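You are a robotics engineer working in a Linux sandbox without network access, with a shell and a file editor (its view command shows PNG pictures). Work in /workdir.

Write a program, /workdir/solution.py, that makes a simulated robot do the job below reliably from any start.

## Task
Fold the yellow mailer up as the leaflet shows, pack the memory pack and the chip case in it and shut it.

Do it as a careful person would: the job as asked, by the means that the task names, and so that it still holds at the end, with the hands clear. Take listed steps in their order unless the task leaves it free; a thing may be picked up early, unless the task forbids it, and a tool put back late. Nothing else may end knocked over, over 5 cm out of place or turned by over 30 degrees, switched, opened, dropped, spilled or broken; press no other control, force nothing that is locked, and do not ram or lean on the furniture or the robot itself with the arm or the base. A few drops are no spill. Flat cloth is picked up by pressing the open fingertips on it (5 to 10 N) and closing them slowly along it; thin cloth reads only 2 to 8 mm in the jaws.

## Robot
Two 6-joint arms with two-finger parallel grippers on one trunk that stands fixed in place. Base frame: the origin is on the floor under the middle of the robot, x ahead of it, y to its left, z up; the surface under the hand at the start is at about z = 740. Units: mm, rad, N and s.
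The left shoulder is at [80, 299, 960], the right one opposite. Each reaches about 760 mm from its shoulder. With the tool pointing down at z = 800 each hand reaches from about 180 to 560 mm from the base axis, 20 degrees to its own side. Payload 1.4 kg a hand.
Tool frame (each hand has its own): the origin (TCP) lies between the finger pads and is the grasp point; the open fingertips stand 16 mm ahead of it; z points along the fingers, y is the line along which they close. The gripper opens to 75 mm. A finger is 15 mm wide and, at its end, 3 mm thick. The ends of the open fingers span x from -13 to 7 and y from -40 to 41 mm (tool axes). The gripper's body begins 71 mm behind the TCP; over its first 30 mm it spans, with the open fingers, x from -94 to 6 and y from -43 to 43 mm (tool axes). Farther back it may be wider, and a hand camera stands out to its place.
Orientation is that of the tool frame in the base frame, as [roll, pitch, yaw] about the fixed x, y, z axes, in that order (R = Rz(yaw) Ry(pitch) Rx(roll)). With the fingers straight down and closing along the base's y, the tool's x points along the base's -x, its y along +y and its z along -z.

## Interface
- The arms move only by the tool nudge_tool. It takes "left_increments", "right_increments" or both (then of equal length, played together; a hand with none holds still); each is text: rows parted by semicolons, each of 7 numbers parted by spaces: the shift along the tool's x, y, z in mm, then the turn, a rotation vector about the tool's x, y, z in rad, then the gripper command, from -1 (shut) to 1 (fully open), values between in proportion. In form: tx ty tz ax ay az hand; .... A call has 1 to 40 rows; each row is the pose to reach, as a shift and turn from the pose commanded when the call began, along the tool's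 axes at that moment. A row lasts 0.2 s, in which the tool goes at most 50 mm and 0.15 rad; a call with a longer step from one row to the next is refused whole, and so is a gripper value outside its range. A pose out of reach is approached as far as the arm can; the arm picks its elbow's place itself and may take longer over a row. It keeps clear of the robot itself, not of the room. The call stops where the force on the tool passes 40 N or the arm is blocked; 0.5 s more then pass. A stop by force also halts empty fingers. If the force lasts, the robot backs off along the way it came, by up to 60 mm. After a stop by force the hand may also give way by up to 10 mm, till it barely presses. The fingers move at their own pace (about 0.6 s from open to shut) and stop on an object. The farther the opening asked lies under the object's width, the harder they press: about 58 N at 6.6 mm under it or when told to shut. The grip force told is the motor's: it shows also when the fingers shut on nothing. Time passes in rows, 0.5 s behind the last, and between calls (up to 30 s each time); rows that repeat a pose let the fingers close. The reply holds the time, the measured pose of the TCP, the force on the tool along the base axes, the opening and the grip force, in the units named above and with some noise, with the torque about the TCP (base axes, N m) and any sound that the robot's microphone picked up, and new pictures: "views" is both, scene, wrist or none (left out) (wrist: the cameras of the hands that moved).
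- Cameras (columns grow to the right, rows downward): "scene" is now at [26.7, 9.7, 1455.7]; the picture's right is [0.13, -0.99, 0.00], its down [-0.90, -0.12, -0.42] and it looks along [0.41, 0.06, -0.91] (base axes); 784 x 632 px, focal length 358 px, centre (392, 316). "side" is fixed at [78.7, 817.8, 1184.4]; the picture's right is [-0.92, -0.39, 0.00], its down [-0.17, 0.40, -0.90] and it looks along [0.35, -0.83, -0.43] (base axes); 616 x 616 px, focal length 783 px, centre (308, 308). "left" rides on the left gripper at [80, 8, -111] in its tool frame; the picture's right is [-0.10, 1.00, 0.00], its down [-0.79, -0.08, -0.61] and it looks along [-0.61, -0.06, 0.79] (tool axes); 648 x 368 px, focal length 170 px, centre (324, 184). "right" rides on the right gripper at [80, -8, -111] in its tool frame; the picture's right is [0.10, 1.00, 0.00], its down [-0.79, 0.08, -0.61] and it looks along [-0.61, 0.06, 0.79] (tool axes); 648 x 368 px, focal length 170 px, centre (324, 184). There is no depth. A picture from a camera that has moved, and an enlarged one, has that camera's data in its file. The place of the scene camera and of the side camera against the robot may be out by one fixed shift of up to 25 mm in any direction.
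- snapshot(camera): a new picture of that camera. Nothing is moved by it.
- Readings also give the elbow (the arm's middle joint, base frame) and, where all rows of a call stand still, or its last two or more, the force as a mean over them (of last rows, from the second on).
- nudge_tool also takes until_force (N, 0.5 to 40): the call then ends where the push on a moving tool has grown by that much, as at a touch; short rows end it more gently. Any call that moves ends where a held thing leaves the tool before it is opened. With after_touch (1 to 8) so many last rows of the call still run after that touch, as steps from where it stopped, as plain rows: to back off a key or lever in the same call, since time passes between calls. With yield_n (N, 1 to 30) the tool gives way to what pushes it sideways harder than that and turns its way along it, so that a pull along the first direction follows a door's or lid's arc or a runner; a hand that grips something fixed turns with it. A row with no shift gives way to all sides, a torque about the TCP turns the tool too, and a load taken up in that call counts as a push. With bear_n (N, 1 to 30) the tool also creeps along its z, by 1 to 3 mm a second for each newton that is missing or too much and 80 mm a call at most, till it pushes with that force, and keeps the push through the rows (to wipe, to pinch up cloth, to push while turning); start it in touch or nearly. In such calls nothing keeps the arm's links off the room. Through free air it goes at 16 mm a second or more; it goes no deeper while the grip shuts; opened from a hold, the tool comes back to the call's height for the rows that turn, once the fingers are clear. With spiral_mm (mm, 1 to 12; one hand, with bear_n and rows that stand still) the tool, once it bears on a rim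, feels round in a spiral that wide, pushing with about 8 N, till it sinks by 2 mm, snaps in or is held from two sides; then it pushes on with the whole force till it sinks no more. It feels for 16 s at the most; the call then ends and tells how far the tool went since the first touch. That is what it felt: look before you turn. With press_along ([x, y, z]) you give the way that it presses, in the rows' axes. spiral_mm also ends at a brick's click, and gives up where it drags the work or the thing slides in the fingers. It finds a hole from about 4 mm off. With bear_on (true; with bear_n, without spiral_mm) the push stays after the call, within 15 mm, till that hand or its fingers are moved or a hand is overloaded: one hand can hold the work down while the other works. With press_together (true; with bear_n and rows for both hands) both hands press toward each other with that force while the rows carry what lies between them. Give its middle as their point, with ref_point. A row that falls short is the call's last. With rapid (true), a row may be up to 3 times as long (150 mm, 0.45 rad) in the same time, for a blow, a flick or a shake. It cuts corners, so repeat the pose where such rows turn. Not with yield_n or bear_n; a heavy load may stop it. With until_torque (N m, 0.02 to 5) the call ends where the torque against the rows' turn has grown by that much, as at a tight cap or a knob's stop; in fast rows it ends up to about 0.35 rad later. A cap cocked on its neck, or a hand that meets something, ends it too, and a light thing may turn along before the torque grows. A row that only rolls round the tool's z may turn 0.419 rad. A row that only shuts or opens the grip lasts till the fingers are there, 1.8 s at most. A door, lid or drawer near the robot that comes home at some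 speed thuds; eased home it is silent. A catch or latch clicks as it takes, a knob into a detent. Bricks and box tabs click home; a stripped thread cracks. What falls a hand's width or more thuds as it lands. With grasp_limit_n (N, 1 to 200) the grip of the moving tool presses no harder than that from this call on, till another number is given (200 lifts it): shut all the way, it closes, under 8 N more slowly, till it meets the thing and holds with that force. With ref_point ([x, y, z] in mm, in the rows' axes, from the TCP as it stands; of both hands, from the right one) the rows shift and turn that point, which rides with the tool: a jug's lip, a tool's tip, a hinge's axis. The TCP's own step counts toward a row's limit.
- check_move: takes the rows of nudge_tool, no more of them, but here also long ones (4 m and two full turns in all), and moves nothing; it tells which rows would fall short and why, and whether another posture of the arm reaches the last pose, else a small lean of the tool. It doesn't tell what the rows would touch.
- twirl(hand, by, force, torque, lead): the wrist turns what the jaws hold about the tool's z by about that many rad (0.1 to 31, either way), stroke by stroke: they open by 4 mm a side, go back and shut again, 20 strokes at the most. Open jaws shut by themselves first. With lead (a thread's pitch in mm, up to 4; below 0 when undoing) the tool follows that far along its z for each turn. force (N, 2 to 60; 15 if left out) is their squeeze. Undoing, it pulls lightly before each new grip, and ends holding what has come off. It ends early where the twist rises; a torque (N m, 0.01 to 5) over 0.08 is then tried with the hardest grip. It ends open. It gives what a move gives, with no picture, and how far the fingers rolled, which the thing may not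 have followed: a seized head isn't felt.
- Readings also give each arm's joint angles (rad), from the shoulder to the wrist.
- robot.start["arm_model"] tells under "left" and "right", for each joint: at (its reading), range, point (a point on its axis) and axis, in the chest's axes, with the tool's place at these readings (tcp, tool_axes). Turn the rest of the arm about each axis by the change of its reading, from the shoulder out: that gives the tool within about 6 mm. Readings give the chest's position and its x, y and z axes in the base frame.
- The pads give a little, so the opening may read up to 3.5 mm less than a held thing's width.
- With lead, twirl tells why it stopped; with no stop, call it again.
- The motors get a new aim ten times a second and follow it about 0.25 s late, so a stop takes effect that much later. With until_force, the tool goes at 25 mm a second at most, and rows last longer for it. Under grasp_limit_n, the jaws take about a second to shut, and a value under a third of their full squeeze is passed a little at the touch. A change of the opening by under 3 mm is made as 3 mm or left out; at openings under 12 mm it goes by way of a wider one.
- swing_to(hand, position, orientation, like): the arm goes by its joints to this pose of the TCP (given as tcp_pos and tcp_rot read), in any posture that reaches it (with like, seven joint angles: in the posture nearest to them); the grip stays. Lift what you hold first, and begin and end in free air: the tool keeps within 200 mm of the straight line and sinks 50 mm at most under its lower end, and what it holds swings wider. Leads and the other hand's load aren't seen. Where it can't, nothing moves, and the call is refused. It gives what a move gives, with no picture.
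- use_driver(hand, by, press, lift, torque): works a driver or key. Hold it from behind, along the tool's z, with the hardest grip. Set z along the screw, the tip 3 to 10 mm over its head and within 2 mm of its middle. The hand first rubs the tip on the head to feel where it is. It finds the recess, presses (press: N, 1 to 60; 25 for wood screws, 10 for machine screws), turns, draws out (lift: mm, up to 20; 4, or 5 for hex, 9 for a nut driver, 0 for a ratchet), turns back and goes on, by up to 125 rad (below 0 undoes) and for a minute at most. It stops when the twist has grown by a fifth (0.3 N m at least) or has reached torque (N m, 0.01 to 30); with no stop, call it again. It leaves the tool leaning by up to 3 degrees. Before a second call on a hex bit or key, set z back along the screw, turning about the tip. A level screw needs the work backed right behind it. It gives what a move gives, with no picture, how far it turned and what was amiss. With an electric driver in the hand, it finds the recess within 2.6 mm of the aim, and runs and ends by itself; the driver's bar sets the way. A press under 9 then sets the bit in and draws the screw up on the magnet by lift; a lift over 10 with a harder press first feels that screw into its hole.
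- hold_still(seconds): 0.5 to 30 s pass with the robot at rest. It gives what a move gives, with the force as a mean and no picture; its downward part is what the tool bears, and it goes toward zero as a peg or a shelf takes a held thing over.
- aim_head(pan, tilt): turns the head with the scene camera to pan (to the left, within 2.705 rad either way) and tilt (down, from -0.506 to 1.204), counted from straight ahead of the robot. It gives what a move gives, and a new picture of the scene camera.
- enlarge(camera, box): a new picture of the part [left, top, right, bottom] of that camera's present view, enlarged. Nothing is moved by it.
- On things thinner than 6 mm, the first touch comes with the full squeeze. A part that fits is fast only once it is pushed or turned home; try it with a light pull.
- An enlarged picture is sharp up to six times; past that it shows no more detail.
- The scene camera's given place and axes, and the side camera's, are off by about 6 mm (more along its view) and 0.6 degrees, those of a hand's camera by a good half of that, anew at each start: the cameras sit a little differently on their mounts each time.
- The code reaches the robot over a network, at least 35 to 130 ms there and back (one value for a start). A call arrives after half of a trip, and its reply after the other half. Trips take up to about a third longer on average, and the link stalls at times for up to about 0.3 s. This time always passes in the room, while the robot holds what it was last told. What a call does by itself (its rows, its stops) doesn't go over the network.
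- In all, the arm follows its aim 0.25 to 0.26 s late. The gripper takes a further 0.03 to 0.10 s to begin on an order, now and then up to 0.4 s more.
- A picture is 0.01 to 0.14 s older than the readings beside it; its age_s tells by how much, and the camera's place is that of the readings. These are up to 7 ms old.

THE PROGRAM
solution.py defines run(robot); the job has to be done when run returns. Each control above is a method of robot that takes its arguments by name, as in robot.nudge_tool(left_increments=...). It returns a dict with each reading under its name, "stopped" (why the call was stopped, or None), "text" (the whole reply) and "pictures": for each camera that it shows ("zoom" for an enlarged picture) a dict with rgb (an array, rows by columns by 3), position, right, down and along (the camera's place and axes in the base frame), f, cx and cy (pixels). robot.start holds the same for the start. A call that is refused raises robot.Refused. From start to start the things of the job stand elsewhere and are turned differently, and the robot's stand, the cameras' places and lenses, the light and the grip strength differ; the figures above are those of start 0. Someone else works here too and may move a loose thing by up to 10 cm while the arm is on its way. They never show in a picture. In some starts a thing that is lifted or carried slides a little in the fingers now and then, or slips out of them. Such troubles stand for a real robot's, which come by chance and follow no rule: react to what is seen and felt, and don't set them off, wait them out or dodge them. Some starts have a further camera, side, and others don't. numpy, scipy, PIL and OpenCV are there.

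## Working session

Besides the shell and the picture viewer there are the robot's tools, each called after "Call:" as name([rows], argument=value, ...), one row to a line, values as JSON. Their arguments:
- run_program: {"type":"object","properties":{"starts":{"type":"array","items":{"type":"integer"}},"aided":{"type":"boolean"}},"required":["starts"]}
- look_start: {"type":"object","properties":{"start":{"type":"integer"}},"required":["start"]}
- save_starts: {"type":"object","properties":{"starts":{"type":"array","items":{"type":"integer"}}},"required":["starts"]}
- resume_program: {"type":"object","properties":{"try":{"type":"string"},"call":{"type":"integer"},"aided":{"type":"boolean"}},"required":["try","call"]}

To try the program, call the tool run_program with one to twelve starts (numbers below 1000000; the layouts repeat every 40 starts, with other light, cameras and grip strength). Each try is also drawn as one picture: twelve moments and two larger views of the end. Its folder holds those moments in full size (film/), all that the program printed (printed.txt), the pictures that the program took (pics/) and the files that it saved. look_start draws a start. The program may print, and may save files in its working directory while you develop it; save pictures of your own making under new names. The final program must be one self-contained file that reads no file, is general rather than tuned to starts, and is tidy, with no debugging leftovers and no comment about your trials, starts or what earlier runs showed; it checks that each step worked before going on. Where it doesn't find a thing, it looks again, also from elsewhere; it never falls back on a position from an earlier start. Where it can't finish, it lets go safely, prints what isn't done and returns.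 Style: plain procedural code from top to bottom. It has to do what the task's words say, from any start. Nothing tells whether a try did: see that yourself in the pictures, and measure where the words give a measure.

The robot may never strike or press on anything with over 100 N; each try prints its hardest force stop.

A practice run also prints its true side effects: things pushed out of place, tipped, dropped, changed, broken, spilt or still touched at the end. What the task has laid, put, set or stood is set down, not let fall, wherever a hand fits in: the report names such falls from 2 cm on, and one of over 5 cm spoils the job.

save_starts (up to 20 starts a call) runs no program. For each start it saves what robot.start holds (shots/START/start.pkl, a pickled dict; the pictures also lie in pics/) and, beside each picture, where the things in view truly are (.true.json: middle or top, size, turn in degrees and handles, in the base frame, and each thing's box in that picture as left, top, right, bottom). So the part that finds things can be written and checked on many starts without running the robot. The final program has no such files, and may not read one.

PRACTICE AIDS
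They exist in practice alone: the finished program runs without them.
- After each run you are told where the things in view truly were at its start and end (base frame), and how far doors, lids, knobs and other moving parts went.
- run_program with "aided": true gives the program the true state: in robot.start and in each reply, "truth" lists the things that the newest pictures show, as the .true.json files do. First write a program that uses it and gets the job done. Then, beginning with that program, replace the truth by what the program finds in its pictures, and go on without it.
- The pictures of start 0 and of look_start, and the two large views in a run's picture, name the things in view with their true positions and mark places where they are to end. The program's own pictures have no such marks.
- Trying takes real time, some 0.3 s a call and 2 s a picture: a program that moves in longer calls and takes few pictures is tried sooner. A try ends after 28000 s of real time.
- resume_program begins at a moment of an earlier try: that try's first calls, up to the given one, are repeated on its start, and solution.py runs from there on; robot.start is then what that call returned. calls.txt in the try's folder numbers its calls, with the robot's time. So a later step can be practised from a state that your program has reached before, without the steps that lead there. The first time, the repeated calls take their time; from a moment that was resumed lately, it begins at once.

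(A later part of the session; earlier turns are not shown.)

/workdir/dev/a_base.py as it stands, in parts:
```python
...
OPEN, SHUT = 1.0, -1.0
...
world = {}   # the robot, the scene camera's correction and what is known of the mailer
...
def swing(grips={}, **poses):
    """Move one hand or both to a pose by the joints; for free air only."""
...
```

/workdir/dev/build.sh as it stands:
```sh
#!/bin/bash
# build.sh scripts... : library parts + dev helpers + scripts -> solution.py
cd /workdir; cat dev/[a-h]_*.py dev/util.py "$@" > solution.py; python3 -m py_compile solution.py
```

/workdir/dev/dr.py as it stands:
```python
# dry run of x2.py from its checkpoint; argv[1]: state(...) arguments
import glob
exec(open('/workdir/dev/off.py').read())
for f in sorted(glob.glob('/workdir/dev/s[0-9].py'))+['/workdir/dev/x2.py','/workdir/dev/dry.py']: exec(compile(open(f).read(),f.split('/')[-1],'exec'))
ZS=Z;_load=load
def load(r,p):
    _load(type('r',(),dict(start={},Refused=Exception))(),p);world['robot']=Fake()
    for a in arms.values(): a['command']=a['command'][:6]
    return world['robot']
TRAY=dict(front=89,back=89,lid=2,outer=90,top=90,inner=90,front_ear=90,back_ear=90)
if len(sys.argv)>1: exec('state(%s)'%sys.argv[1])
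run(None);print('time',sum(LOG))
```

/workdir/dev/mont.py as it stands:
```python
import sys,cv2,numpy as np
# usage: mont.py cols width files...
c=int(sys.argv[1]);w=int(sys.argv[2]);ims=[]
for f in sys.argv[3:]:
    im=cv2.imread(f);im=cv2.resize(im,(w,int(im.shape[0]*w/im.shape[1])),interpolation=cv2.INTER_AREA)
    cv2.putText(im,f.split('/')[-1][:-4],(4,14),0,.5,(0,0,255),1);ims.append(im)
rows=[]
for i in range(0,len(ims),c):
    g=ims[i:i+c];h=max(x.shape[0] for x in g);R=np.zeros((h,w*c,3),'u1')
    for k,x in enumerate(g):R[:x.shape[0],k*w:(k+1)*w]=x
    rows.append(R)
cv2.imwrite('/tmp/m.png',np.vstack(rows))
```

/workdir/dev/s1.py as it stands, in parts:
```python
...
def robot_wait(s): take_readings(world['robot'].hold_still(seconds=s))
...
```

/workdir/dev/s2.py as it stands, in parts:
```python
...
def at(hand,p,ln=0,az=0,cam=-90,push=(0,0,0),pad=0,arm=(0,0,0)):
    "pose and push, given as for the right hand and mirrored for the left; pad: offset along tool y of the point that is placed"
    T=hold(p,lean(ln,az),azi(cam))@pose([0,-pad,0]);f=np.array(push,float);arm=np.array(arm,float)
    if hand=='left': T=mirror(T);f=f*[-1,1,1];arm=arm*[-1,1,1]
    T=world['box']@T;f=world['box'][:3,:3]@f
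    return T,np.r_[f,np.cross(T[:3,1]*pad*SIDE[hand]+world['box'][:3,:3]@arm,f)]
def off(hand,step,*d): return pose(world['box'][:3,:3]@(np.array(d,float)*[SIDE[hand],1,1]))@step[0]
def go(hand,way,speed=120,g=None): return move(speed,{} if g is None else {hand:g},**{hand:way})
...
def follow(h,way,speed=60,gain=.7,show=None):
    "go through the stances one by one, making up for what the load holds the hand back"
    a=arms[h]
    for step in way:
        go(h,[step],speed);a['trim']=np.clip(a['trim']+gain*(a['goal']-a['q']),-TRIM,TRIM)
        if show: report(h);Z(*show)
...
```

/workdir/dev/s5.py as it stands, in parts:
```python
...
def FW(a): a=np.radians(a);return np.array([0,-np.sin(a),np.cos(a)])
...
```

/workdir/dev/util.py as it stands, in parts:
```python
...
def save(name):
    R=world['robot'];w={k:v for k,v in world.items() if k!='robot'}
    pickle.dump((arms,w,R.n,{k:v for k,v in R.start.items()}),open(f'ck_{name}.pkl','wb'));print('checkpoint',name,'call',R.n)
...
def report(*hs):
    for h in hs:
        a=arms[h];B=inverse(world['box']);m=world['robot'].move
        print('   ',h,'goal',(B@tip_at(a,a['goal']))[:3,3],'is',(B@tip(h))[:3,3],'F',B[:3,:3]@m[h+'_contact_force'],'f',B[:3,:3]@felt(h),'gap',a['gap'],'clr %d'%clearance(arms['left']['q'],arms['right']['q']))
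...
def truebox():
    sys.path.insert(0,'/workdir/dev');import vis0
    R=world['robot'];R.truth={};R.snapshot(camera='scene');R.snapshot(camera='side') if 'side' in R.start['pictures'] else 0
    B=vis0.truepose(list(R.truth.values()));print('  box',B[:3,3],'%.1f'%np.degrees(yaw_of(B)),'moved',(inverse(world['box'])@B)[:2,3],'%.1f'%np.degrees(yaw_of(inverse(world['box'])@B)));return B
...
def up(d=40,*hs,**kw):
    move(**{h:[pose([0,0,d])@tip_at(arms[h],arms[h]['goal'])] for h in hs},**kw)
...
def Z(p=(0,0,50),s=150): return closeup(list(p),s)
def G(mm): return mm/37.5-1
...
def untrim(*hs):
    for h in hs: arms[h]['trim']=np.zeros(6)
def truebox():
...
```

Call:
resume_program(try="076_start3", call=420, aided=true)

```text
start 3: the program ran to its end; ended at 674 s after 42 calls; force stops 0; side effects: mailer lid is still touched; mailer flap is still touched; picture: runs/077_start3/film.png
truly, at the start (base frame, mm): yellow mailer middle [456.0, -36.0, 741.0], turned -83.0 degrees; memory pack middle [476.0, 263.0, 748.0], turned 97.0 degrees; yellow mailer inside top [460.0, -35.0, 743.0], turned -83.0 degrees; chip case middle [499.0, -374.0, 748.0], turned 36.0 degrees; yellow mailer left inner wall middle [434.0, 148.0, 741.0], turned to -0.0 degrees (shut 90.0, open 0.0); yellow mailer right inner wall middle [479.0, -220.0, 741.0], turned to -0.0 degrees (shut 90.0, open 0.0)
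truly, at the end (base frame, mm): yellow mailer middle [402.0, 7.0, 742.0], turned -97.0 degrees; memory pack middle [413.0, 15.0, 752.0], turned 84.0 degrees; yellow mailer inside top [406.0, 6.0, 744.0], turned -97.0 degrees; chip case middle [413.0, 20.0, 768.0], turned -8.0 degrees; yellow mailer lid middle [444.0, 2.0, 850.0], turned to 10.4 degrees (shut 90.0, open 0.0); yellow mailer right lid wing middle [414.0, -74.0, 846.0], turned to 91.6 degrees (shut 90.0, open 0.0); yellow mailer tuck flap middle [409.0, 6.0, 898.0], turned to 81.1 degrees (shut 90.0, open 0.0); yellow mailer right wall top middle [393.0, -80.0, 801.0], turned to 90.2 degrees (shut 90.0, open 0.0); yellow mailer back wall middle [453.0, 1.0, 771.0], turned to 90.8 degrees (shut 90.0, open 0.0); yellow mailer right inner wall middle [392.0, -77.0, 773.0], turned to 89.1 degrees (shut 90.0, open 0.0); yellow mailer front wall middle [351.0, 13.0, 772.0], turned to 89.5 degrees (shut 90.0, open 0.0); yellow mailer right outer wall middle [392.0, -84.0, 772.0], turned to 89.5 degrees (shut 90.0, open 0.0); yellow mailer right back ear middle [420.0, -84.0, 770.0], turned to 89.4 degrees (shut 90.0, open 0.0); yellow mailer left lid wing middle [432.0, 84.0, 846.0], turned to 88.5 degrees (shut 90.0, open 0.0); yellow mailer left wall top middle [413.0, 94.0, 801.0], turned to 91.8 degrees (shut 90.0, open 0.0); yellow mailer left inner wall middle [412.0, 90.0, 772.0], turned to 87.5 degrees (shut 90.0, open 0.0)
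truly, parts that move: yellow mailer left inner wall turns from 90 (shut) to 0 (open) degrees: -0 at the start, -0 to 87.5 on the way, 87.5 at the end; yellow mailer right inner wall turns from 90 (shut) to 0 (open) degrees: -0 at the start, -0 to 89.1 on the way, 89.1 at the end; yellow mailer right lid wing turns from 90 (shut) to 0 (open) degrees: 0.9 at the start, 0.9 to 158.3 on the way, 91.6 at the end; yellow mailer right wall top turns from 90 (shut) to 0 (open) degrees: 91.1 at the start, 90.2 to 91.1 on the way, 90.2 at the end; yellow mailer left lid wing turns from 90 (shut) to 0 (open) degrees: -0.4 at the start, -0.4 to 157 on the way, 88.5 at the end; yellow mailer left wall top turns from 90 (shut) to 0 (open) degrees: 92.9 at the start, 91.8 to 92.9 on the way, 91.8 at the end; yellow mailer right outer wall turns from 90 (shut) to 0 (open) degrees: 89.5 at the start, 89.5 to 89.5 on the way, 89.5 at the end; yellow mailer left outer wall turns from 90 (shut) to 0 (open) degrees: 89.5 at the start, 89.5 to 89.5 on the way, 89.5 at the end
  Z428 llw=88.6 lid=4.5 rlw=91.8 [414.0, 4.0] -95.0 0
    right goal [ 25.   44.5 191.7] is [ 24.9  43.5 190.8] F [-0.3 -0.3  2.9] f [-0.4  0.4  0.3] gap 2.1 clr 160
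    right goal [ 25.   25.1 184. ] is [ 26.9  16.2 182.4] F [-3.5  1.5  5.9] f [-1.1  4.1 -6. ] gap 2.1 clr 146
  Z431 llw=88.6 lid=12.3 rlw=91.7 tf=28.4 [413.0, 3.0] -93.0 2
    right goal [ 25.   13.8 164.5] is [ 26.7  10.3 163.2] F [-1.6  0.5  8.1] f [ 0.4  1.3 -4.5] gap 2.1 clr 153
  Z433 llw=88.6 lid=10.4 rlw=91.7 tf=73.4 [413.0, 3.0] -94.0 4
  Z438 llw=88.6 lid=5.2 rlw=91.7 tf=40.3 [415.0, 4.0] -94.0 0
  box [414.6   3.8 741.4] -94.2 tilt 0 moved [0.5 0.3] 0.6 res 0.5
checkpoint s call 440
  Z442 llw=88.6 lid=5.2 rlw=91.7 tf=40.3 [415.0, 4.0] -94.0 0
    right goal [ 15.   35.6 183.6] is [ 17.   32.6 184.9] F [-6.8 10.5  2.5] f [-0.4  0.1  0.4] gap 37.0 clr 129
  Z444 llw=88.5 lid=6.9 rlw=91.7 tf=45.3 [415.0, 4.0] -94.0 0
    right goal [ 15.   33.6 171.7] is [ 18.2  27.  169.3] F [-6.3  9.6  6. ] f [-0.7  0.5 -2.1] gap 40.1 clr 125
  Z446 llw=88.5 lid=12.2 rlw=91.7 tf=58 [415.0, 4.0] -94.0 0
    right goal [ 15.   27.7 159.6] is [ 18.6  20.2 157.9] F [-5.9  7.7  7.5] f [-0.8  1.6 -4.5] gap 40.1 clr 122
  Z448 llw=88.5 lid=15.6 rlw=91.7 tf=75.7 [415.0, 4.0] -94.0 0
    right goal [ 15.   22.  145.5] is [ 18.3  19.2 145.5] F [-3.4  6.7  7.5] f [-1.4  2.4 -5.4] gap 37.2 clr 120
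  Z450 llw=88.5 lid=16.8 rlw=91.7 tf=104.6 [415.0, 4.0] -94.0 0
    right goal [ 15.    6.9 132.3] is [ 16.4   8.8 127.1] F [-4.3  6.2  2.5] f [-1.2  1.7 -3.5] gap 39.0 clr 117
  Z452 llw=88.5 lid=17.7 rlw=91.7 tf=119.1 [415.0, 4.0] -94.0 0
    right goal [ 15.   -4.4 117.6] is [ 15.4   6.6 118.3] F [-3.2  5.9  5. ] f [-1.4  0.8 -3.5] gap 44.1 clr 117
  Z454 llw=88.5 lid=19.5 rlw=91.7 tf=124 [415.0, 4.0] -94.0 0
    right goal [ 15.   -9.8 101.9] is [ 12.6  10.  104.2] F [-2.9  6.1  3.1] f [-0.8 -1.6 -2.5] gap 50.9 clr 118
  Z456 llw=88.5 lid=12.7 rlw=91.6 tf=121.6 [412.0, 5.0] -95.0 0
    right goal [ 15.  -10.7  89.5] is [13.8 -1.3 89.1] F [-0.1  2.7  6.7] f [-1.2 -2.  -4. ] gap 60.4 clr 121
  Z458 llw=88.5 lid=9.6 rlw=91.6 tf=71.9 [402.0, 7.0] -97.0 0
    right goal [15.  -9.1 80.2] is [14.3 -4.5 85.4] F [ 0.1  0.6 10.8] f [-1.7 -2.  -6.7] gap 68.6 clr 123
  Z460 llw=88.5 lid=9.3 rlw=91.6 tf=81.1 [402.0, 7.0] -97.0 0
    right goal [15.  -7.8 74.6] is [15.8 -3.6 84.7] F [-0.9  0.2 18.8] f [ -3.   -1.4 -12. ] gap 72.4 clr 124
  Z462 llw=88.5 lid=10.4 rlw=91.6 tf=81.2 [402.0, 7.0] -97.0 1
checkpoint v call 462
```

```bash
cd /workdir; python3 dev/mont.py 5 330 runs/077_start3/pics/*_zoom.png
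```

```text
(no output)
```

View /tmp/m.png

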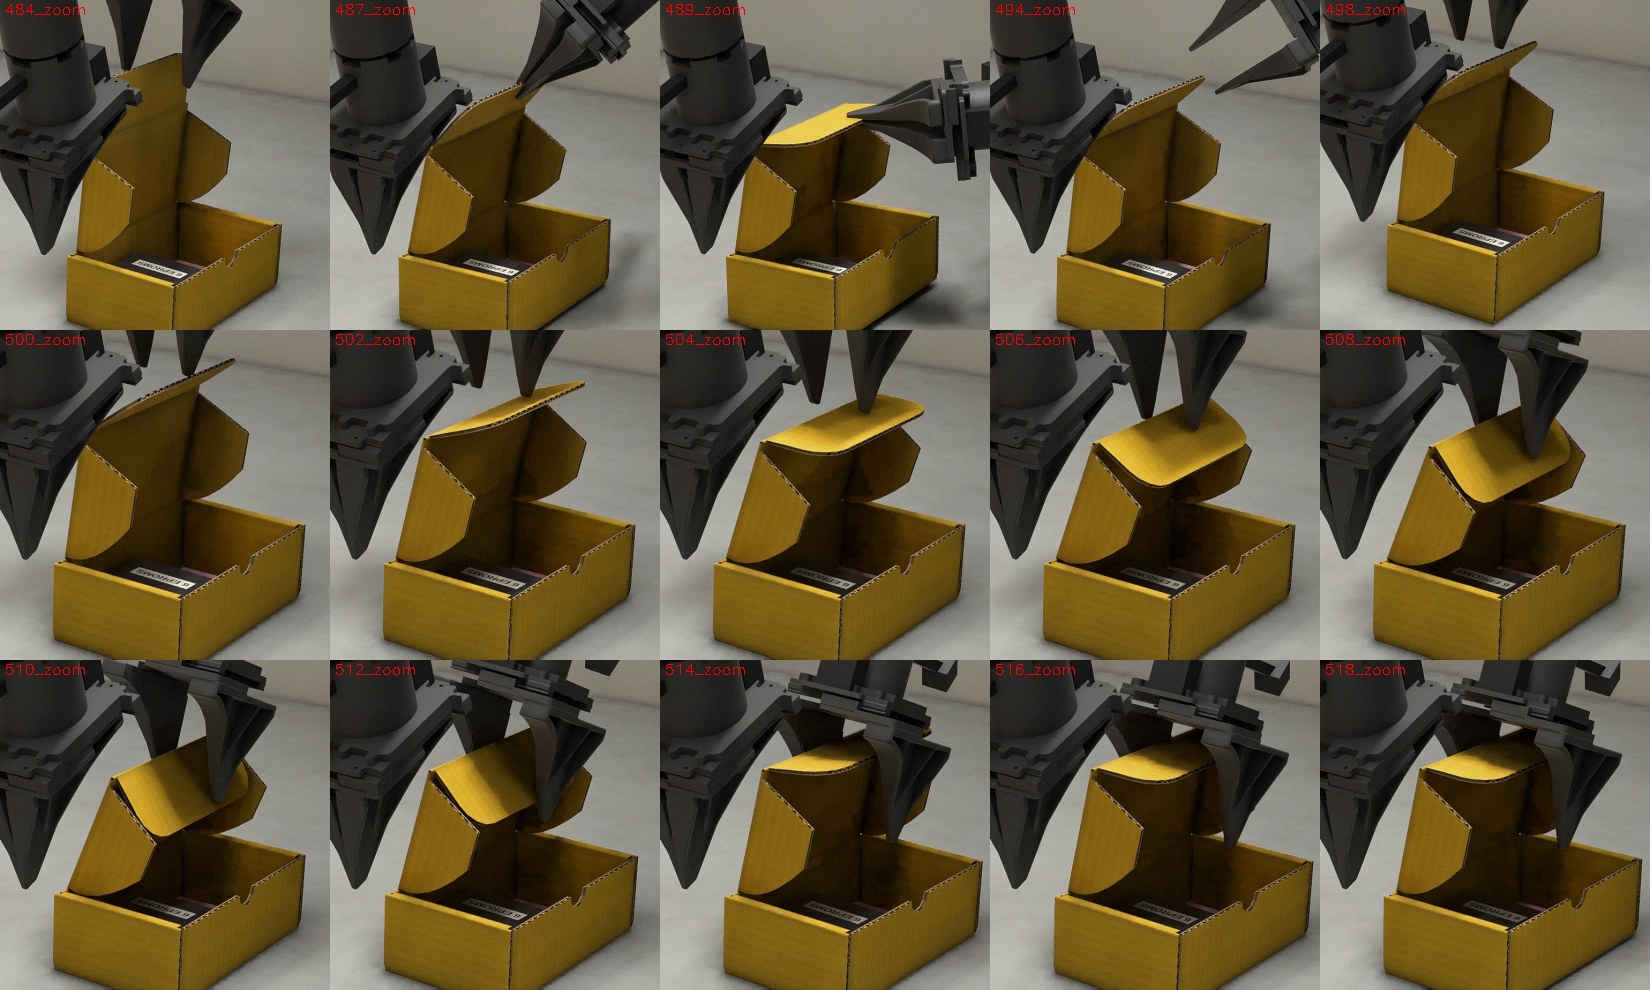

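```bash
cd /workdir
cat >> dev/s5.py <<'E'
def VH(h,lam,tau,g,fv=0,fz=0,u=15,ln=22):
    "open hand astride the tuck crease"
    l,t=np.radians([lam,tau]);apex=LIDH+99.8*FW(lam)+1.4/np.cos(t/2)*FW(lam+tau/2-90)
    r=-g/(np.tan(l)-np.tan(l+t))/np.cos(l+t) if lam+tau>100 else 34
    return at(h,apex+r*FW(lam+tau)+[u,g/2,1.5],ln,0,0,(0,fv,-fz))
def prefold(h):
    C=(0,0,90);g=40
    go(h,[off(h,VH(h,5,42,g),30,-10,25),off(h,VH(h,5,42,g),0,0,10)],g=G(g))
    go(h,[VH(h,6,48,g,0,1),VH(h,10,62,g,.5,2.5),VH(h,14,80,g,1,4.5),VH(h,16,102,g,1,5.5)],50);report(h);Z(C,130);robot_wait(2)
    follow(h,[VH(h,l,t,g,fv,fz) for l,t,fv,fz in((26,98,-1.5,5.5),(36,92,-1.5,5),(46,86,-1,4.5),(57,78,-.5,4),(68,70,0,3.5))],show=(C,130));robot_wait(3);untrim(h)
    go(h,[VH(h,55,68,g),VH(h,40,64,g),off(h,VH(h,40,64,g),20,0,30)],60);Z(C,130)
def backstop(h):
    P=at(h,[0,64,-1.4],30,-8,0,(0,0,-10))
    go(h,[off(h,P,150,10,150),off(h,P,30,10,90),off(h,P,0,8,10)],g=SHUT);go(h,[off(h,P,0,0,6),P[0],P],30);report(h)
def TF(h,lam,tau,F=0,r=42,o=1.4):
    p=LIDH+99.8*FW(lam)+r*FW(lam+tau)-(o+2)*FW(lam+tau+90)
    return at(h,p+[8,0,0],38,-60,10,F*FW(lam+tau+90))
def enter(h):
    C=(0,0,70)
    go(h,[off(h,TF(h,42,62),0,-15,25)],g=SHUT);Z(C,110)
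    follow(h,[TF(h,*x) for x in((44,66,.5),(46,85,2.5),(48,102,4),(50,112,4.5),(58,112,4.5),(66,110,4.5))],show=(C,110));untrim(h)
    go(h,[TF(h,66,100,0),off(h,TF(h,66,100),0,-20,10),off(h,TF(h,66,100),0,-25,70)],50);Z(C,110)
def press_lid(h):
    L=lambda lam,F=0:at(h,LIDH+75*FW(lam)-3*FW(lam+90)+[8,0,0],15,-30,0,(0,0,-F))
    go(h,[off(h,L(55),0,0,15),L(62),L(75,4),L(88,6),L(90,9)],50);report(h);Z((0,0,70),110);robot_wait(6)
    go(h,[L(90),off(h,L(90),0,0,60)],50);Z((0,0,70),110)
E
cat > dev/x2.py <<'E'
def run(robot):
    robot=load(robot,'077_start3/ck_s.pkl');world['quiet']='lwt rwt low row liw riw lfe rfe lbe rbe fw bw llw rlw'
    prefold('right');go('right',[at('right',[120,-90,160],30,-40,0)]);world['box']=truebox();save('t')
    backstop('left');save('u');enter('right');save('v')
    up(100,'left');go('left',[at('left',[230,-30,130],20,0,0)]);press_lid('right');robot_wait(20);Z()
E
python3 dev/dr.py "skip='tuck lid',**{**TRAY,'wing':90,'lid':45,'tuck':65}" && dev/build.sh dev/s[1-5].py dev/x2.py
```

```text
  near backstop 42 {'back': (0, 56)}
  near backstop 42 {'back': (-8, 56), 'floor': (7, 8)}
  ! follow 72 ['right'] clr 41 base 128 j3 2.11
  ! follow 72 ['right'] clr 30 base 140 j3 2.10
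  ! follow 72 ['right'] clr 27 base 136 j3 2.11
  ! follow 72 ['right'] clr 27 base 131 j3 2.13
  near follow 72 {'front': (1, 8)}
  near enter 50 {'front': (-1, 1)}
  near run 5 {'back': (-5, 46)}
time 47.300000000000004
```

```bash
cd /workdir; sed -i 's/P=at(h,\[0,64,-1.4\],30,-8,0,(0,0,-10))/P=at(h,[0,67,-1.4],36,0,0,(0,0,-10))/; s/def TF(h,lam,tau,F=0,r=42/def TF(h,lam,tau,F=0,r=38/; s/p+\[8,0,0\],38,-60,10/p+[12,0,0],40,-45,0/; s/(58,112,4.5),(66,110,4.5)/(57,112,4.5),(64,110,4.5)/; s/TF(h,66,100/TF(h,64,100/g' dev/s5.py; python3 dev/dr.py "skip='tuck lid',**{**TRAY,'wing':90,'lid':45,'tuck':65}" && dev/build.sh dev/s[1-5].py dev/x2.py
```

```text
  near backstop 42 {'back': (3, 66)}
  near backstop 42 {'back': (-5, 75)}
  near follow 72 {'front': (5, 1)}
  near enter 50 {'front': (4, 1)}
  near run 5 {'back': (0, 56)}
time 46.9
```

```bash
cd /workdir; sed -i 's/P=at(h,\[0,67,-1.4\],36,0,0,(0,0,-10))/P=at(h,[0,67,-1.4],36,8,8,(0,0,-10))/' dev/s5.py; python3 dev/dr.py "skip='tuck lid',**{**TRAY,'wing':90,'lid':45,'tuck':65}" && dev/build.sh dev/s[1-5].py dev/x2.py
```

```text
  near backstop 42 {'back': (0, 66)}
  near follow 72 {'front': (5, 1)}
  near enter 50 {'front': (4, 1)}
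  near run 5 {'back': (3, 56)}
time 46.9
```

Call:
resume_program(try="077_start3", call=440, aided=true)

```text
start 3: the program crashed; ended at 680 s after 20 calls; force stops 0; side effects: none; picture: runs/078_start3/film.png
truly, at the start (base frame, mm): yellow mailer middle [456.0, -36.0, 741.0], turned -83.0 degrees; memory pack middle [476.0, 263.0, 748.0], turned 97.0 degrees; yellow mailer inside top [460.0, -35.0, 743.0], turned -83.0 degrees; chip case middle [499.0, -374.0, 748.0], turned 36.0 degrees; yellow mailer left inner wall middle [434.0, 148.0, 741.0], turned to -0.0 degrees (shut 90.0, open 0.0); yellow mailer right inner wall middle [479.0, -220.0, 741.0], turned to -0.0 degrees (shut 90.0, open 0.0)
truly, at the end (base frame, mm): yellow mailer middle [432.0, 7.0, 741.0], turned -93.0 degrees; memory pack middle [440.0, 16.0, 751.0], turned 88.0 degrees; yellow mailer inside top [436.0, 7.0, 743.0], turned -93.0 degrees; chip case middle [440.0, 21.0, 767.0], turned -4.0 degrees; yellow mailer tuck flap middle [391.0, 9.0, 877.0], turned to 47.7 degrees (shut 90.0, open 0.0); yellow mailer right lid wing middle [429.0, -72.0, 825.0], turned to 91.6 degrees (shut 90.0, open 0.0); yellow mailer right wall top middle [427.0, -81.0, 800.0], turned to 90.7 degrees (shut 90.0, open 0.0); yellow mailer left lid wing middle [437.0, 87.0, 825.0], turned to 88.5 degrees (shut 90.0, open 0.0); yellow mailer left wall top middle [436.0, 94.0, 800.0], turned to 92.4 degrees (shut 90.0, open 0.0); yellow mailer left outer wall middle [436.0, 98.0, 771.0], turned to 89.5 degrees (shut 90.0, open 0.0); yellow mailer left front ear middle [406.0, 96.0, 770.0], turned to 89.4 degrees (shut 90.0, open 0.0); yellow mailer right outer wall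 middle [427.0, -84.0, 771.0], turned to 89.5 degrees (shut 90.0, open 0.0); yellow mailer right inner wall middle [428.0, -77.0, 772.0], turned to 88.6 degrees (shut 90.0, open 0.0); yellow mailer left inner wall middle [435.0, 91.0, 772.0], turned to 86.9 degrees (shut 90.0, open 0.0); yellow mailer lid middle [449.0, 6.0, 839.0], turned to 39.1 degrees (shut 90.0, open 0.0); yellow mailer front wall middle [380.0, 9.0, 771.0], turned to 89.5 degrees (shut 90.0, open 0.0)
truly, parts that move: yellow mailer left inner wall turns from 90 (shut) to 0 (open) degrees: -0 at the start, -0 to 86.9 on the way, 86.9 at the end; yellow mailer right inner wall turns from 90 (shut) to 0 (open) degrees: -0 at the start, -0 to 88.6 on the way, 88.6 at the end; yellow mailer left lid wing turns from 90 (shut) to 0 (open) degrees: 88.6 at the start, 88.5 to 88.6 on the way, 88.5 at the end; yellow mailer left wall top turns from 90 (shut) to 0 (open) degrees: 92.4 at the start, 92.4 to 92.4 on the way, 92.4 at the end; yellow mailer left outer wall turns from 90 (shut) to 0 (open) degrees: 89.5 at the start, 89.5 to 89.5 on the way, 89.5 at the end; yellow mailer right wall top turns from 90 (shut) to 0 (open) degrees: 90.7 at the start, 90.7 to 90.7 on the way, 90.7 at the end; yellow mailer right lid wing turns from 90 (shut) to 0 (open) degrees: 91.8 at the start, 91.6 to 91.8 on the way, 91.6 at the end; yellow mailer right outer wall turns from 90 (shut) to 0 (open) degrees: 89.5 at the start, 89.5 to 89.5 on the way, 89.5 at the end
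    right goal [ 15.   10.2 140.1] is [ 20.4  -1.  139.8] F [-4.4  6.1  6.1] f [-0.6  2.1 -4.7] gap 40.3 clr 120
  Z443 lid=26.9 tf=85.6 [415.0, 4.0] -94.0 0
    right goal [ 15.   -1.8 132.1] is [ 20.9 -23.4 120. ] F [-5.9  6.9  4.1] f [ 0.5  0.3 -0.9] gap 40.5 clr 120
  Z446 lid=43.2 tf=75 [415.0, 4.0] -94.0 0
    right goal [ 15.  -12.4 123.4] is [ 20.1 -24.2 120. ] F [-4.4  6.2  3.3] f [-0.4  1.6 -1.8] gap 40.3 clr 120
  Z448 lid=43.5 tf=74.5 [415.0, 4.0] -94.0 0
    right goal [ 15.  -21.  113.2] is [ 18.3 -22.8 115.9] F [-4.1  5.6  3.7] f [-1.2  2.1 -2.9] gap 40.1 clr 121
  Z450 lid=47.2 tf=72.8 [421.0, 6.0] -93.0 0
    right goal [ 15.  -28.1 101. ] is [ 15.7 -21.8 102.4] F [-4.8  6.9  3. ] f [-1.2  1.6 -2. ] gap 40.1 clr 121
  Z452 lid=58.5 tf=61.8 [429.0, 6.0] -93.0 0
    right goal [ 15.  -32.1  87.8] is [ 14.1 -23.1  88.5] F [ 1.8 -0.2  6.1] f [-1.4  1.3 -3.2] gap 40.1 clr 124
  Z454 lid=68.4 tf=54.1 [432.0, 7.0] -92.0 0
  Z457 lid=39.1 tf=47.7 [432.0, 7.0] -93.0 0
  box [431.6   6.6 741.4] -92.8 tilt 0 moved [-4.  16.8] 1.3 res 0.4
checkpoint t call 460
Traceback (most recent call last):
  File "solution.py", line 948, in run
    backstop('left');save('u');enter('right');save('v')
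    ~~~~~~~~^^^^^^^^
  File "solution.py", line 932, in backstop
    go(h,[off(h,P,150,10,150),off(h,P,30,10,90),off(h,P,0,8,10)],g=SHUT);go(h,[off(h,P,0,0,6),P[0],P],30);report(h)
    ~~^^^^^^^^^^^^^^^^^^^^^^^^^^^^^^^^^^^^^^^^^^^^^^^^^^^^^^^^^^^^^^^^^^
  File "solution.py", line 713, in go
    def go(hand,way,speed=120,g=None): return move(speed,{} if g is None else {hand:g},**{hand:way})
                                              ~~~~^^^^^^^^^^^^^^^^^^^^^^^^^^^^^^^^^^^^^^^^^^^^^^^^^^
  File "solution.py", line 256, in move
    return play({hand: straight(hand, way, speed) for hand, way in poses.items()}, grips)
                       ~~~~~~~~^^^^^^^^^^^^^^^^^^
  File "solution.py", line 248, in straight
    raise Trouble("the %s hand cannot reach %s" % (hand, np.round(T[:3, 3])))
<run_path>.Trouble: the left hand cannot reach [516. 153. 890.]
```

```bash
cd /workdir; python3 dev/mont.py 6 280 runs/078_start3/pics/*_zoom.png
```

```text
(no output)
```

View /tmp/m.png

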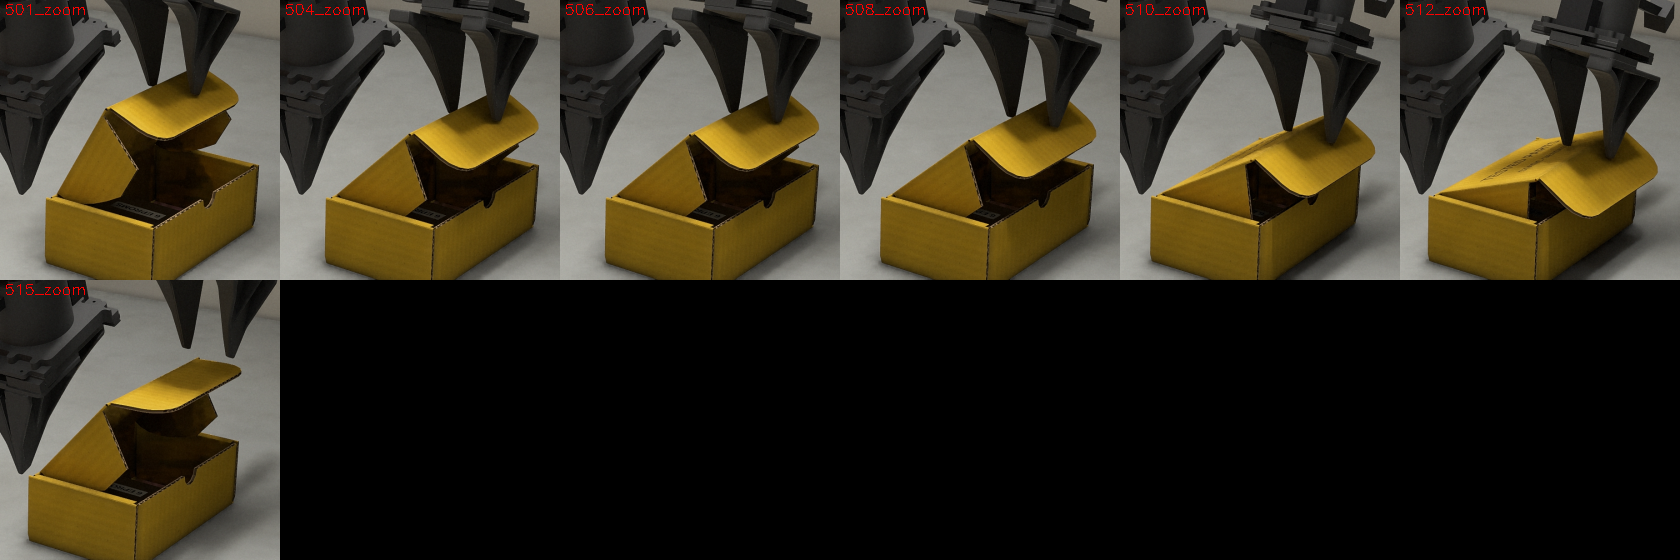

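```bash
cd /workdir
cat >> dev/s5.py <<'E'
def backstop(h):
    P=at(h,[0,71,-1.4],36,0,0,(0,0,-10))
    swing({h:SHUT},**{h:off(h,P,150,10,70)});go(h,[off(h,P,20,10,30),off(h,P,0,3,10)]);go(h,[off(h,P,0,0,6),P[0],P],30);report(h)
def TF(h,lam,tau,F=0,Ft=0,r=38):
    a=lam+tau;p=LIDH+99.8*FW(lam)+r*FW(a)-3.4*FW(a+90)
    return at(h,p+[12,0,0],np.interp(a,[90,160],[28,40]),np.interp(a,[90,160],[-10,-45]),0,F*FW(a+90)+Ft*FW(a))
def enter(h):
    C=(0,0,70)
    go(h,[off(h,TF(h,39,48),0,0,35),off(h,TF(h,39,48),0,0,8)],g=SHUT);Z(C,110)
    follow(h,[TF(h,*x) for x in((42,55,.7),(46,72,2.5,-1),(48,88,4.3,-1),(49,102,5),(50,112,5),(57,112,4.7),(64,110,4.5,.5))],show=(C,110));untrim(h)
    go(h,[TF(h,64,100),off(h,TF(h,64,100),0,-20,10),off(h,TF(h,64,100),0,-25,70)],50);Z(C,110)
E
cat > dev/x2.py <<'E'
def run(robot):
    robot=load(robot,'078_start3/ck_t.pkl');world['quiet']='lwt rwt low row liw riw lfe rfe lbe rbe fw bw llw rlw'
    backstop('left');save('u');enter('right');save('v')
    P=at('left',[0,71,-1.4],36,0,0);go('left',[P,off('left',P,10,8,20),off('left',P,170,10,70)]);press_lid('right');robot_wait(20);Z()
E
python3 dev/dr.py "skip='tuck lid',**{**TRAY,'wing':90,'lid':45,'tuck':65}" && dev/build.sh dev/s[1-5].py dev/x2.py
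```

```text
  near backstop 57 {'back': (3, 66)}
  near backstop 57 {'back': (-1, 75)}
  near follow 72 {'front': (5, 1)}
  near enter 65 {'front': (4, 1)}
  near run 4 {'back': (-1, 75)}
time 30.900000000000002
```

Call:
resume_program(try="078_start3", call=460, aided=true)

```text
start 3: the program ran to its end; ended at 738 s after 29 calls; force stops 0; side effects: none; picture: runs/079_start3/film.png
truly, at the start (base frame, mm): yellow mailer middle [456.0, -36.0, 741.0], turned -83.0 degrees; memory pack middle [476.0, 263.0, 748.0], turned 97.0 degrees; yellow mailer inside top [460.0, -35.0, 743.0], turned -83.0 degrees; chip case middle [499.0, -374.0, 748.0], turned 36.0 degrees; yellow mailer left inner wall middle [434.0, 148.0, 741.0], turned to -0.0 degrees (shut 90.0, open 0.0); yellow mailer right inner wall middle [479.0, -220.0, 741.0], turned to -0.0 degrees (shut 90.0, open 0.0)
truly, at the end (base frame, mm): yellow mailer middle [494.0, 15.0, 741.0], turned -91.0 degrees; memory pack middle [499.0, 25.0, 751.0], turned 90.0 degrees; yellow mailer inside top [498.0, 15.0, 743.0], turned -91.0 degrees; chip case middle [499.0, 29.0, 767.0], turned -3.0 degrees; yellow mailer tuck flap middle [441.0, 16.0, 859.0], turned to 47.7 degrees (shut 90.0, open 0.0); yellow mailer left wall top middle [496.0, 103.0, 800.0], turned to 92.2 degrees (shut 90.0, open 0.0); yellow mailer left lid wing middle [493.0, 95.0, 815.0], turned to 88.6 degrees (shut 90.0, open 0.0); yellow mailer left outer wall middle [496.0, 106.0, 771.0], turned to 89.5 degrees (shut 90.0, open 0.0); yellow mailer lid middle [506.0, 15.0, 832.0], turned to 50.1 degrees (shut 90.0, open 0.0); yellow mailer front wall middle [443.0, 16.0, 771.0], turned to 89.8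 degrees (shut 90.0, open 0.0); yellow mailer left front ear middle [467.0, 103.0, 770.0], turned to 89.4 degrees (shut 90.0, open 0.0); yellow mailer right lid wing middle [491.0, -64.0, 815.0], turned to 91.5 degrees (shut 90.0, open 0.0); yellow mailer right wall top middle [493.0, -73.0, 800.0], turned to 90.5 degrees (shut 90.0, open 0.0); yellow mailer right inner wall middle [493.0, -69.0, 772.0], turned to 88.8 degrees (shut 90.0, open 0.0); yellow mailer right outer wall middle [493.0, -76.0, 771.0], turned to 89.5 degrees (shut 90.0, open 0.0); yellow mailer right back ear middle [521.0, -73.0, 769.0], turned to 89.5 degrees (shut 90.0, open 0.0)
truly, parts that move: yellow mailer left inner wall turns from 90 (shut) to 0 (open) degrees: -0 at the start, -0 to 87.1 on the way, 87.1 at the end; yellow mailer right inner wall turns from 90 (shut) to 0 (open) degrees: -0 at the start, -0 to 88.8 on the way, 88.8 at the end; yellow mailer tuck flap turns from 90 (shut) to 0 (open) degrees: 40.3 at the start, 40.3 to 85.6 on the way, 47.7 at the end; yellow mailer right lid wing turns from 90 (shut) to 0 (open) degrees: 91.7 at the start, 91.5 to 91.7 on the way, 91.5 at the end; yellow mailer lid turns from 90 (shut) to 0 (open) degrees: 5.2 at the start, 5.2 to 83.4 on the way, 50.1 at the end; yellow mailer left lid wing turns from 90 (shut) to 0 (open) degrees: 88.6 at the start, 88.5 to 88.8 on the way, 88.6 at the end; yellow mailer right wall top turns from 90 (shut) to 0 (open) degrees: 90.7 at the start, 90.5 to 90.7 on the way, 90.5 at the end; yellow mailer left wall top turns from 90 (shut) to 0 (open) degrees: 92.4 at the start, 92.2 to 92.4 on the way, 92.2 at the end
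    left goal [-0.  71.  -1.4] is [-1.4 79.5  1.6] F [-1.6 -2.8 14.7] f [  0.8   0.1 -11. ] gap 0.0 clr 173
checkpoint u call 463
  Z465 lid=55.5 tf=47.6 [431.0, 7.0] -93.0 0
    right goal [ 12.  -53.4 132. ] is [ 15.4 -56.4 126.9] F [-4.3  6.6  0.4] f [ 0.  -0.   1.2] gap 0.0 clr 73
  Z467 lid=55.6 tf=47.6 [431.0, 7.0] -93.0 0
    right goal [ 12.  -55.4 113.6] is [ 16.4 -50.3 113.2] F [-5.   6.  -0.1] f [-0.6  1.   0.1] gap 0.0 clr 85
  Z469 lid=58.1 tf=47.7 [431.0, 7.0] -93.0 0
    right goal [ 12.  -51.5 100.9] is [ 13.8 -47.6 103.4] F [-3.5  2.4  1.5] f [-1.3  2.8 -1.5] gap 0.0 clr 91
  Z471 lid=64.5 tf=47.7 [432.0, 7.0] -93.0 0
    right goal [ 12.  -45.2  93. ] is [ 13.7 -45.7  91.5] F [ 1.4 -0.6  5.2] f [-2.   4.4 -3.8] gap 0.0 clr 94
  Z473 lid=71.2 tf=47.7 [436.0, 7.0] -91.0 0
    right goal [ 12.  -39.9  88.2] is [ 12.2 -43.2  86.3] F [-0.2 -3.1  6. ] f [-2.   5.6 -2.8] gap 0.0 clr 93
  Z475 lid=75.3 tf=47.7 [436.0, 7.0] -90.0 0
    right goal [ 12.  -42.8  76.8] is [  4.7 -27.2  92.8] F [-0.4 -0.3  3.4] f [-1.9  3.7 -4.1] gap 0.0 clr 74
  Z477 lid=70.1 tf=47.4 [437.0, 7.0] -89.0 0
    right goal [ 12.  -45.6  65.4] is [  5.4 -31.8  78. ] F [-1.3  0.   5.6] f [-1.5  1.9 -4.7] gap 0.0 clr 83
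  Z479 lid=79.8 tf=47.3 [437.0, 6.0] -89.0 0
  Z481 lid=67.5 tf=47.3 [435.0, 5.0] -90.0 0
checkpoint v call 481
    right goal [  8.  -23.5  62.1] is [ 28.6 -49.3  29.4] F [2.1 0.  3. ] f [-0.1  0.2 -0.9] gap 0.0 clr 113
  Z484 lid=83.4 tf=57.3 [465.0, 5.0] -86.0 0
  Z487 lid=50.1 tf=47.7 [494.0, 15.0] -91.0 0
  Z489 lid=50.1 tf=47.7 [494.0, 15.0] -91.0 0
```

```bash
cd /workdir; python3 dev/mont.py 6 280 runs/079_start3/pics/*_zoom.png
```

```text
(no output)
```

View /tmp/m.png

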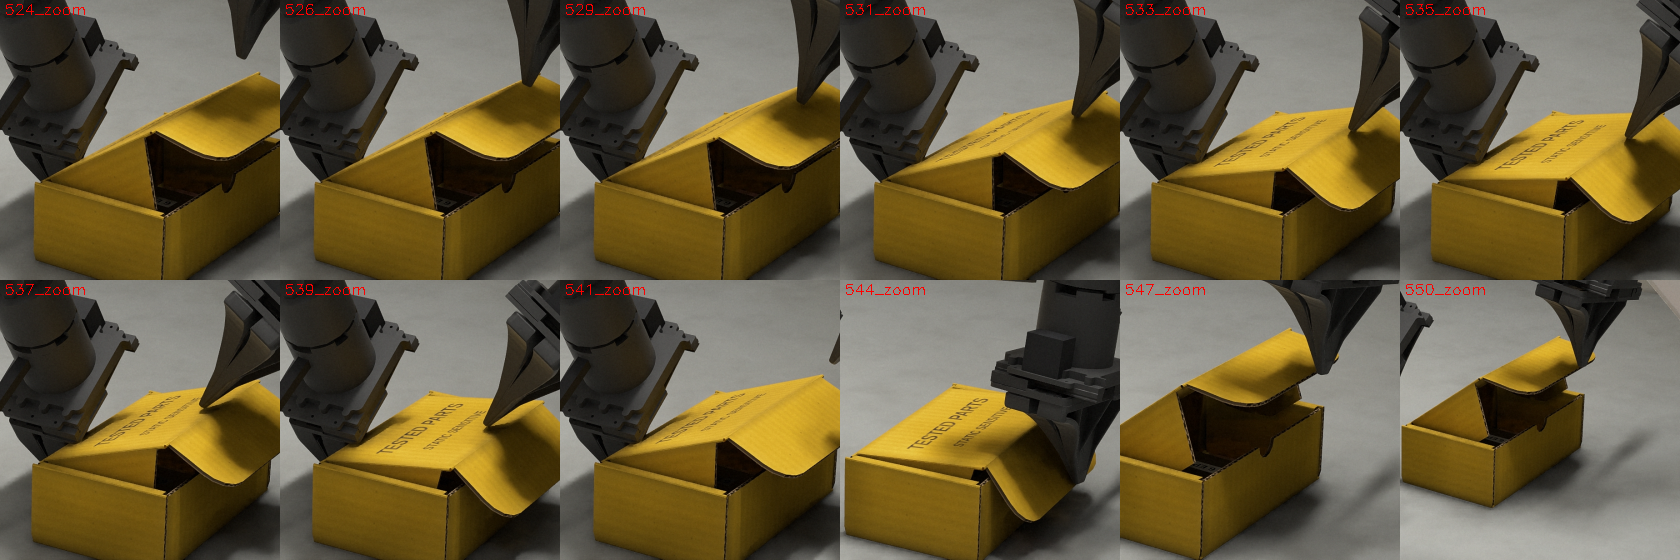

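```bash
cd /workdir
cat >> dev/s5.py <<'E'
def VH(h,lam,tau,r,fv=0,fz=0,g=None,u=15,ln=22):
    "open hand astride the tuck crease"
    l,t=np.radians([lam,tau]);apex=LIDH+99.8*FW(lam)+1.4/np.cos(t/2)*FW(lam+tau/2-90)
    g=g or -r*np.cos(l+t)*(np.tan(l)-np.tan(l+t))
    return at(h,apex+r*FW(lam+tau)+[u,g/2,1.5],ln,0,0,(0,fv,-fz))+(G(g),)
def LP(h,lam,F,rho=46,u=15,ln=22):
    return at(h,LIDH+rho*FW(lam)-1.4*FW(lam+90)+[u,-37.5,1.5],ln,0,0,(0,0,-F))+(OPEN,)
def shut(h):
    C=(0,0,90)
    go(h,[off(h,VH(h,5,42,33,g=38),30,-10,25),off(h,VH(h,5,42,33,g=38),0,0,10)],g=G(38))
    follow(h,[VH(h,l,t,33,fv,fz,38) for l,t,fv,fz in((6,50,.3,1),(9,65,1,3),(12,85,2,4.5),(14,102,2.3,5))]+[VH(h,16,117,33,1.5,4.5)]*2,show=(C,130));robot_wait(4);report(h);Z(C,130);save('t')
    follow(h,[VH(h,l,t,31,fv,fz) for l,t,fv,fz in((24,116,0,3.5),(33,116,-.5,3.5),(42,116,-.5,3.7),(50,116,-.5,4),(57,115,-.5,4.5),(65,113,-.5,5))],show=(C,130))
    follow(h,[LP(h,68,5),LP(h,80,6)],show=(C,130));untrim(h);go(h,[LP(h,90,10)],40);report(h);Z(C,130);robot_wait(6)
    go(h,[LP(h,90,0),off(h,LP(h,90,0),20,0,60)],50);Z(C,130);robot_wait(20);Z(C,130)
E
cat > dev/x2.py <<'E'
def run(robot):
    robot=load(robot,'077_start3/ck_s.pkl');world['quiet']='lwt rwt low row liw riw lfe rfe lbe rbe fw bw llw rlw'
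    shut('right')
E
python3 dev/dr.py "skip='tuck lid',**{**TRAY,'wing':90,'lid':45,'tuck':65}" && dev/build.sh dev/s[1-5].py dev/x2.py
```

```text
time 23.3
```

Call:
resume_program(try="077_start3", call=440, aided=true)

```text
start 3: the program ran to its end; ended at 714 s after 38 calls; force stops 0; side effects: mailer lid is still touched; mailer flap is still touched; picture: runs/080_start3/film.png
truly, at the start (base frame, mm): yellow mailer middle [456.0, -36.0, 741.0], turned -83.0 degrees; memory pack middle [476.0, 263.0, 748.0], turned 97.0 degrees; yellow mailer inside top [460.0, -35.0, 743.0], turned -83.0 degrees; chip case middle [499.0, -374.0, 748.0], turned 36.0 degrees; yellow mailer left inner wall middle [434.0, 148.0, 741.0], turned to -0.0 degrees (shut 90.0, open 0.0); yellow mailer right inner wall middle [479.0, -220.0, 741.0], turned to -0.0 degrees (shut 90.0, open 0.0)
truly, at the end (base frame, mm): yellow mailer middle [381.0, -31.0, 776.0], turned -100.0 degrees; memory pack middle [390.0, -23.0, 786.0], turned 82.0 degrees; chip case middle [386.0, -15.0, 801.0], turned -10.0 degrees; yellow mailer lid middle [402.0, -23.0, 889.0], turned to 13.4 degrees (shut 90.0, open 0.0); yellow mailer tuck flap middle [364.0, -13.0, 916.0], turned to 110.5 degrees (shut 90.0, open 0.0); yellow mailer right lid wing middle [369.0, -98.0, 888.0], turned to 91.6 degrees (shut 90.0, open 0.0); yellow mailer back wall middle [426.0, -35.0, 815.0], turned to 89.9 degrees (shut 90.0, open 0.0); yellow mailer right wall top middle [357.0, -109.0, 843.0], turned to 90.4 degrees (shut 90.0, open 0.0); yellow mailer right inner wall middle [362.0, -109.0, 815.0], turned to 88.9 degrees (shut 90.0, open 0.0); yellow mailer left lid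 wing middle [396.0, 58.0, 872.0], turned to 88.4 degrees (shut 90.0, open 0.0); yellow mailer front wall middle [326.0, -20.0, 795.0], turned to 89.5 degrees (shut 90.0, open 0.0); yellow mailer right back ear middle [390.0, -117.0, 818.0], turned to 89.4 degrees (shut 90.0, open 0.0); yellow mailer right outer wall middle [361.0, -116.0, 815.0], turned to 89.5 degrees (shut 90.0, open 0.0); yellow mailer left wall top middle [386.0, 63.0, 824.0], turned to 92.0 degrees (shut 90.0, open 0.0); yellow mailer left inner wall middle [390.0, 55.0, 797.0], turned to 87.3 degrees (shut 90.0, open 0.0); yellow mailer left outer wall middle [391.0, 62.0, 796.0], turned to 89.5 degrees (shut 90.0, open 0.0)
truly, parts that move: yellow mailer left inner wall turns from 90 (shut) to 0 (open) degrees: -0 at the start, -0 to 87.3 on the way, 87.3 at the end; yellow mailer right inner wall turns from 90 (shut) to 0 (open) degrees: -0 at the start, -0 to 88.9 on the way, 88.9 at the end; yellow mailer tuck flap turns from 90 (shut) to 0 (open) degrees: 40.3 at the start, 40.3 to 132.2 on the way, 110.5 at the end; yellow mailer right lid wing turns from 90 (shut) to 0 (open) degrees: 91.7 at the start, 91.6 to 91.7 on the way, 91.6 at the end; yellow mailer lid turns from 90 (shut) to 0 (open) degrees: 5.2 at the start, 5.2 to 42.3 on the way, 13.4 at the end; yellow mailer left lid wing turns from 90 (shut) to 0 (open) degrees: 88.6 at the start, 88.4 to 88.6 on the way, 88.4 at the end; yellow mailer right wall top turns from 90 (shut) to 0 (open) degrees: 90.7 at the start, 90.4 to 90.7 on the way, 90.4 at the end; yellow mailer left wall top turns from 90 (shut) to 0 (open) degrees: 92.4 at the start, 92 to 92.4 on the way, 92 at the end
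tf=45.3 [415.0, 4.0] -94.0 0
    right goal [ 15.   24.4 169.4] is [ 17.2  27.2 170.1] F [-5.3 10.1  5.4] f [-1.   0.9 -2.4] gap 37.0 clr 124
  Z445 lid=12.6 tf=53.9 [415.0, 4.0] -94.0 0
    right goal [ 15.   18.1 155.7] is [ 17.4  19.6 159.5] F [-5.8  6.7  7.9] f [-1.4  1.8 -5. ] gap 37.0 clr 122
  Z447 lid=16 tf=72.2 [415.0, 4.0] -94.0 0
    right goal [ 15.   17.6 145. ] is [ 17.4  16.  148.9] F [-0.6  1.5  8.1] f [-2.   2.5 -7.4] gap 37.0 clr 120
  Z449 lid=18.8 tf=92.2 [415.0, 4.0] -94.0 0
    right goal [ 15.   15.9 136.6] is [ 17.1  10.1 138.2] F [-3.1  4.8  8.3] f [-2.   2.2 -6.5] gap 30.2 clr 118
  Z451 lid=23.1 tf=112.7 [415.0, 4.0] -94.0 0
    right goal [ 15.   15.9 136.6] is [ 17.5  10.6 138.1] F [ 0.1 -0.6  6. ] f [-2.3  2.6 -7. ] gap 30.2 clr 119
  Z453 lid=23.1 tf=112.7 [415.0, 4.0] -94.0 0
    right goal [ 15.   15.9 136.6] is [ 17.4  10.6 138. ] F [ 0.1 -0.6  6. ] f [-2.2  2.5 -7. ] gap 30.2 clr 119
  Z455 lid=23.1 tf=112.7 [415.0, 4.0] -94.0 0
checkpoint t call 455
    right goal [ 15.    6.6 130.6] is [ 15.2   4.4 126.4] F [-3.5  6.1  6.3] f [-2.   1.2 -5. ] gap 30.4 clr 117
  Z457 lid=24.6 tf=123.4 [415.0, 4.0] -94.0 0
    right goal [ 15.   -2.3 120.4] is [ 14.    0.3 120. ] F [-2.   6.3  5.3] f [-1.9  0.3 -5. ] gap 34.6 clr 116
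  Z459 lid=27.2 tf=128 [414.0, 5.0] -94.0 0
    right goal [ 15.   -8.6 108.6] is [ 13.   -2.9 111.3] F [0.2 3.2 5.1] f [-1.8 -0.3 -5.5] gap 36.5 clr 116
  Z461 lid=31.7 tf=128.2 [413.0, 5.0] -94.0 0
    right goal [ 15.  -11.6  97.2] is [11.9 -5.1 96.2] F [1.3 1.6 8.3] f [-1.6 -1.  -6.7] gap 42.4 clr 118
  Z463 lid=39.3 tf=132.2 [413.0, 6.0] -94.0 0
    right goal [ 15.  -11.8  86.6] is [11.5 -6.  88.5] F [0.3 2.6 9.1] f [-1.3 -1.5 -7.3] gap 51.7 clr 120
  Z465 lid=42.3 tf=127.4 [413.0, 6.0] -94.0 0
    right goal [15.  -7.6 74. ] is [12.3 -1.2 75.4] F [0.9 0.7 9.3] f [-1.  -2.  -7.3] gap 67.6 clr 125
  Z467 lid=42.3 tf=124.1 [413.0, 6.0] -94.0 0
    right goal [ 15.  -28.1  79.1] is [ 12.2 -21.   76.3] F [-4.9  8.1  3.4] f [ 0.  -2.7 -3.7] gap 75.0 clr 129
  Z469 lid=34 tf=114.9 [394.0, 7.0] -95.0 0
    right goal [ 15.  -31.1  70. ] is [ 12.5 -20.7  71. ] F [-0.3  4.8  9.9] f [-0.5 -3.4 -6.7] gap 75.0 clr 131
  Z471 lid=33.8 tf=116 [394.0, 7.0] -95.0 0
    right goal [ 15. -32.  62.] is [ 12.6 -15.1  64.2] F [ 0.2  1.3 13.8] f [ -0.5  -1.7 -10.4] gap 75.0 clr 133
  Z473 lid=29.5 tf=114.5 [394.0, 7.0] -95.0 0
  Z476 lid=13.4 tf=110.7 [377.0, -27.0] -98.0 11
  Z478 lid=13.4 tf=110.5 [381.0, -31.0] -100.0 12
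```

```bash
cd /workdir; python3 dev/mont.py 6 280 runs/080_start3/pics/*_zoom.png
```

```text
(no output)
```

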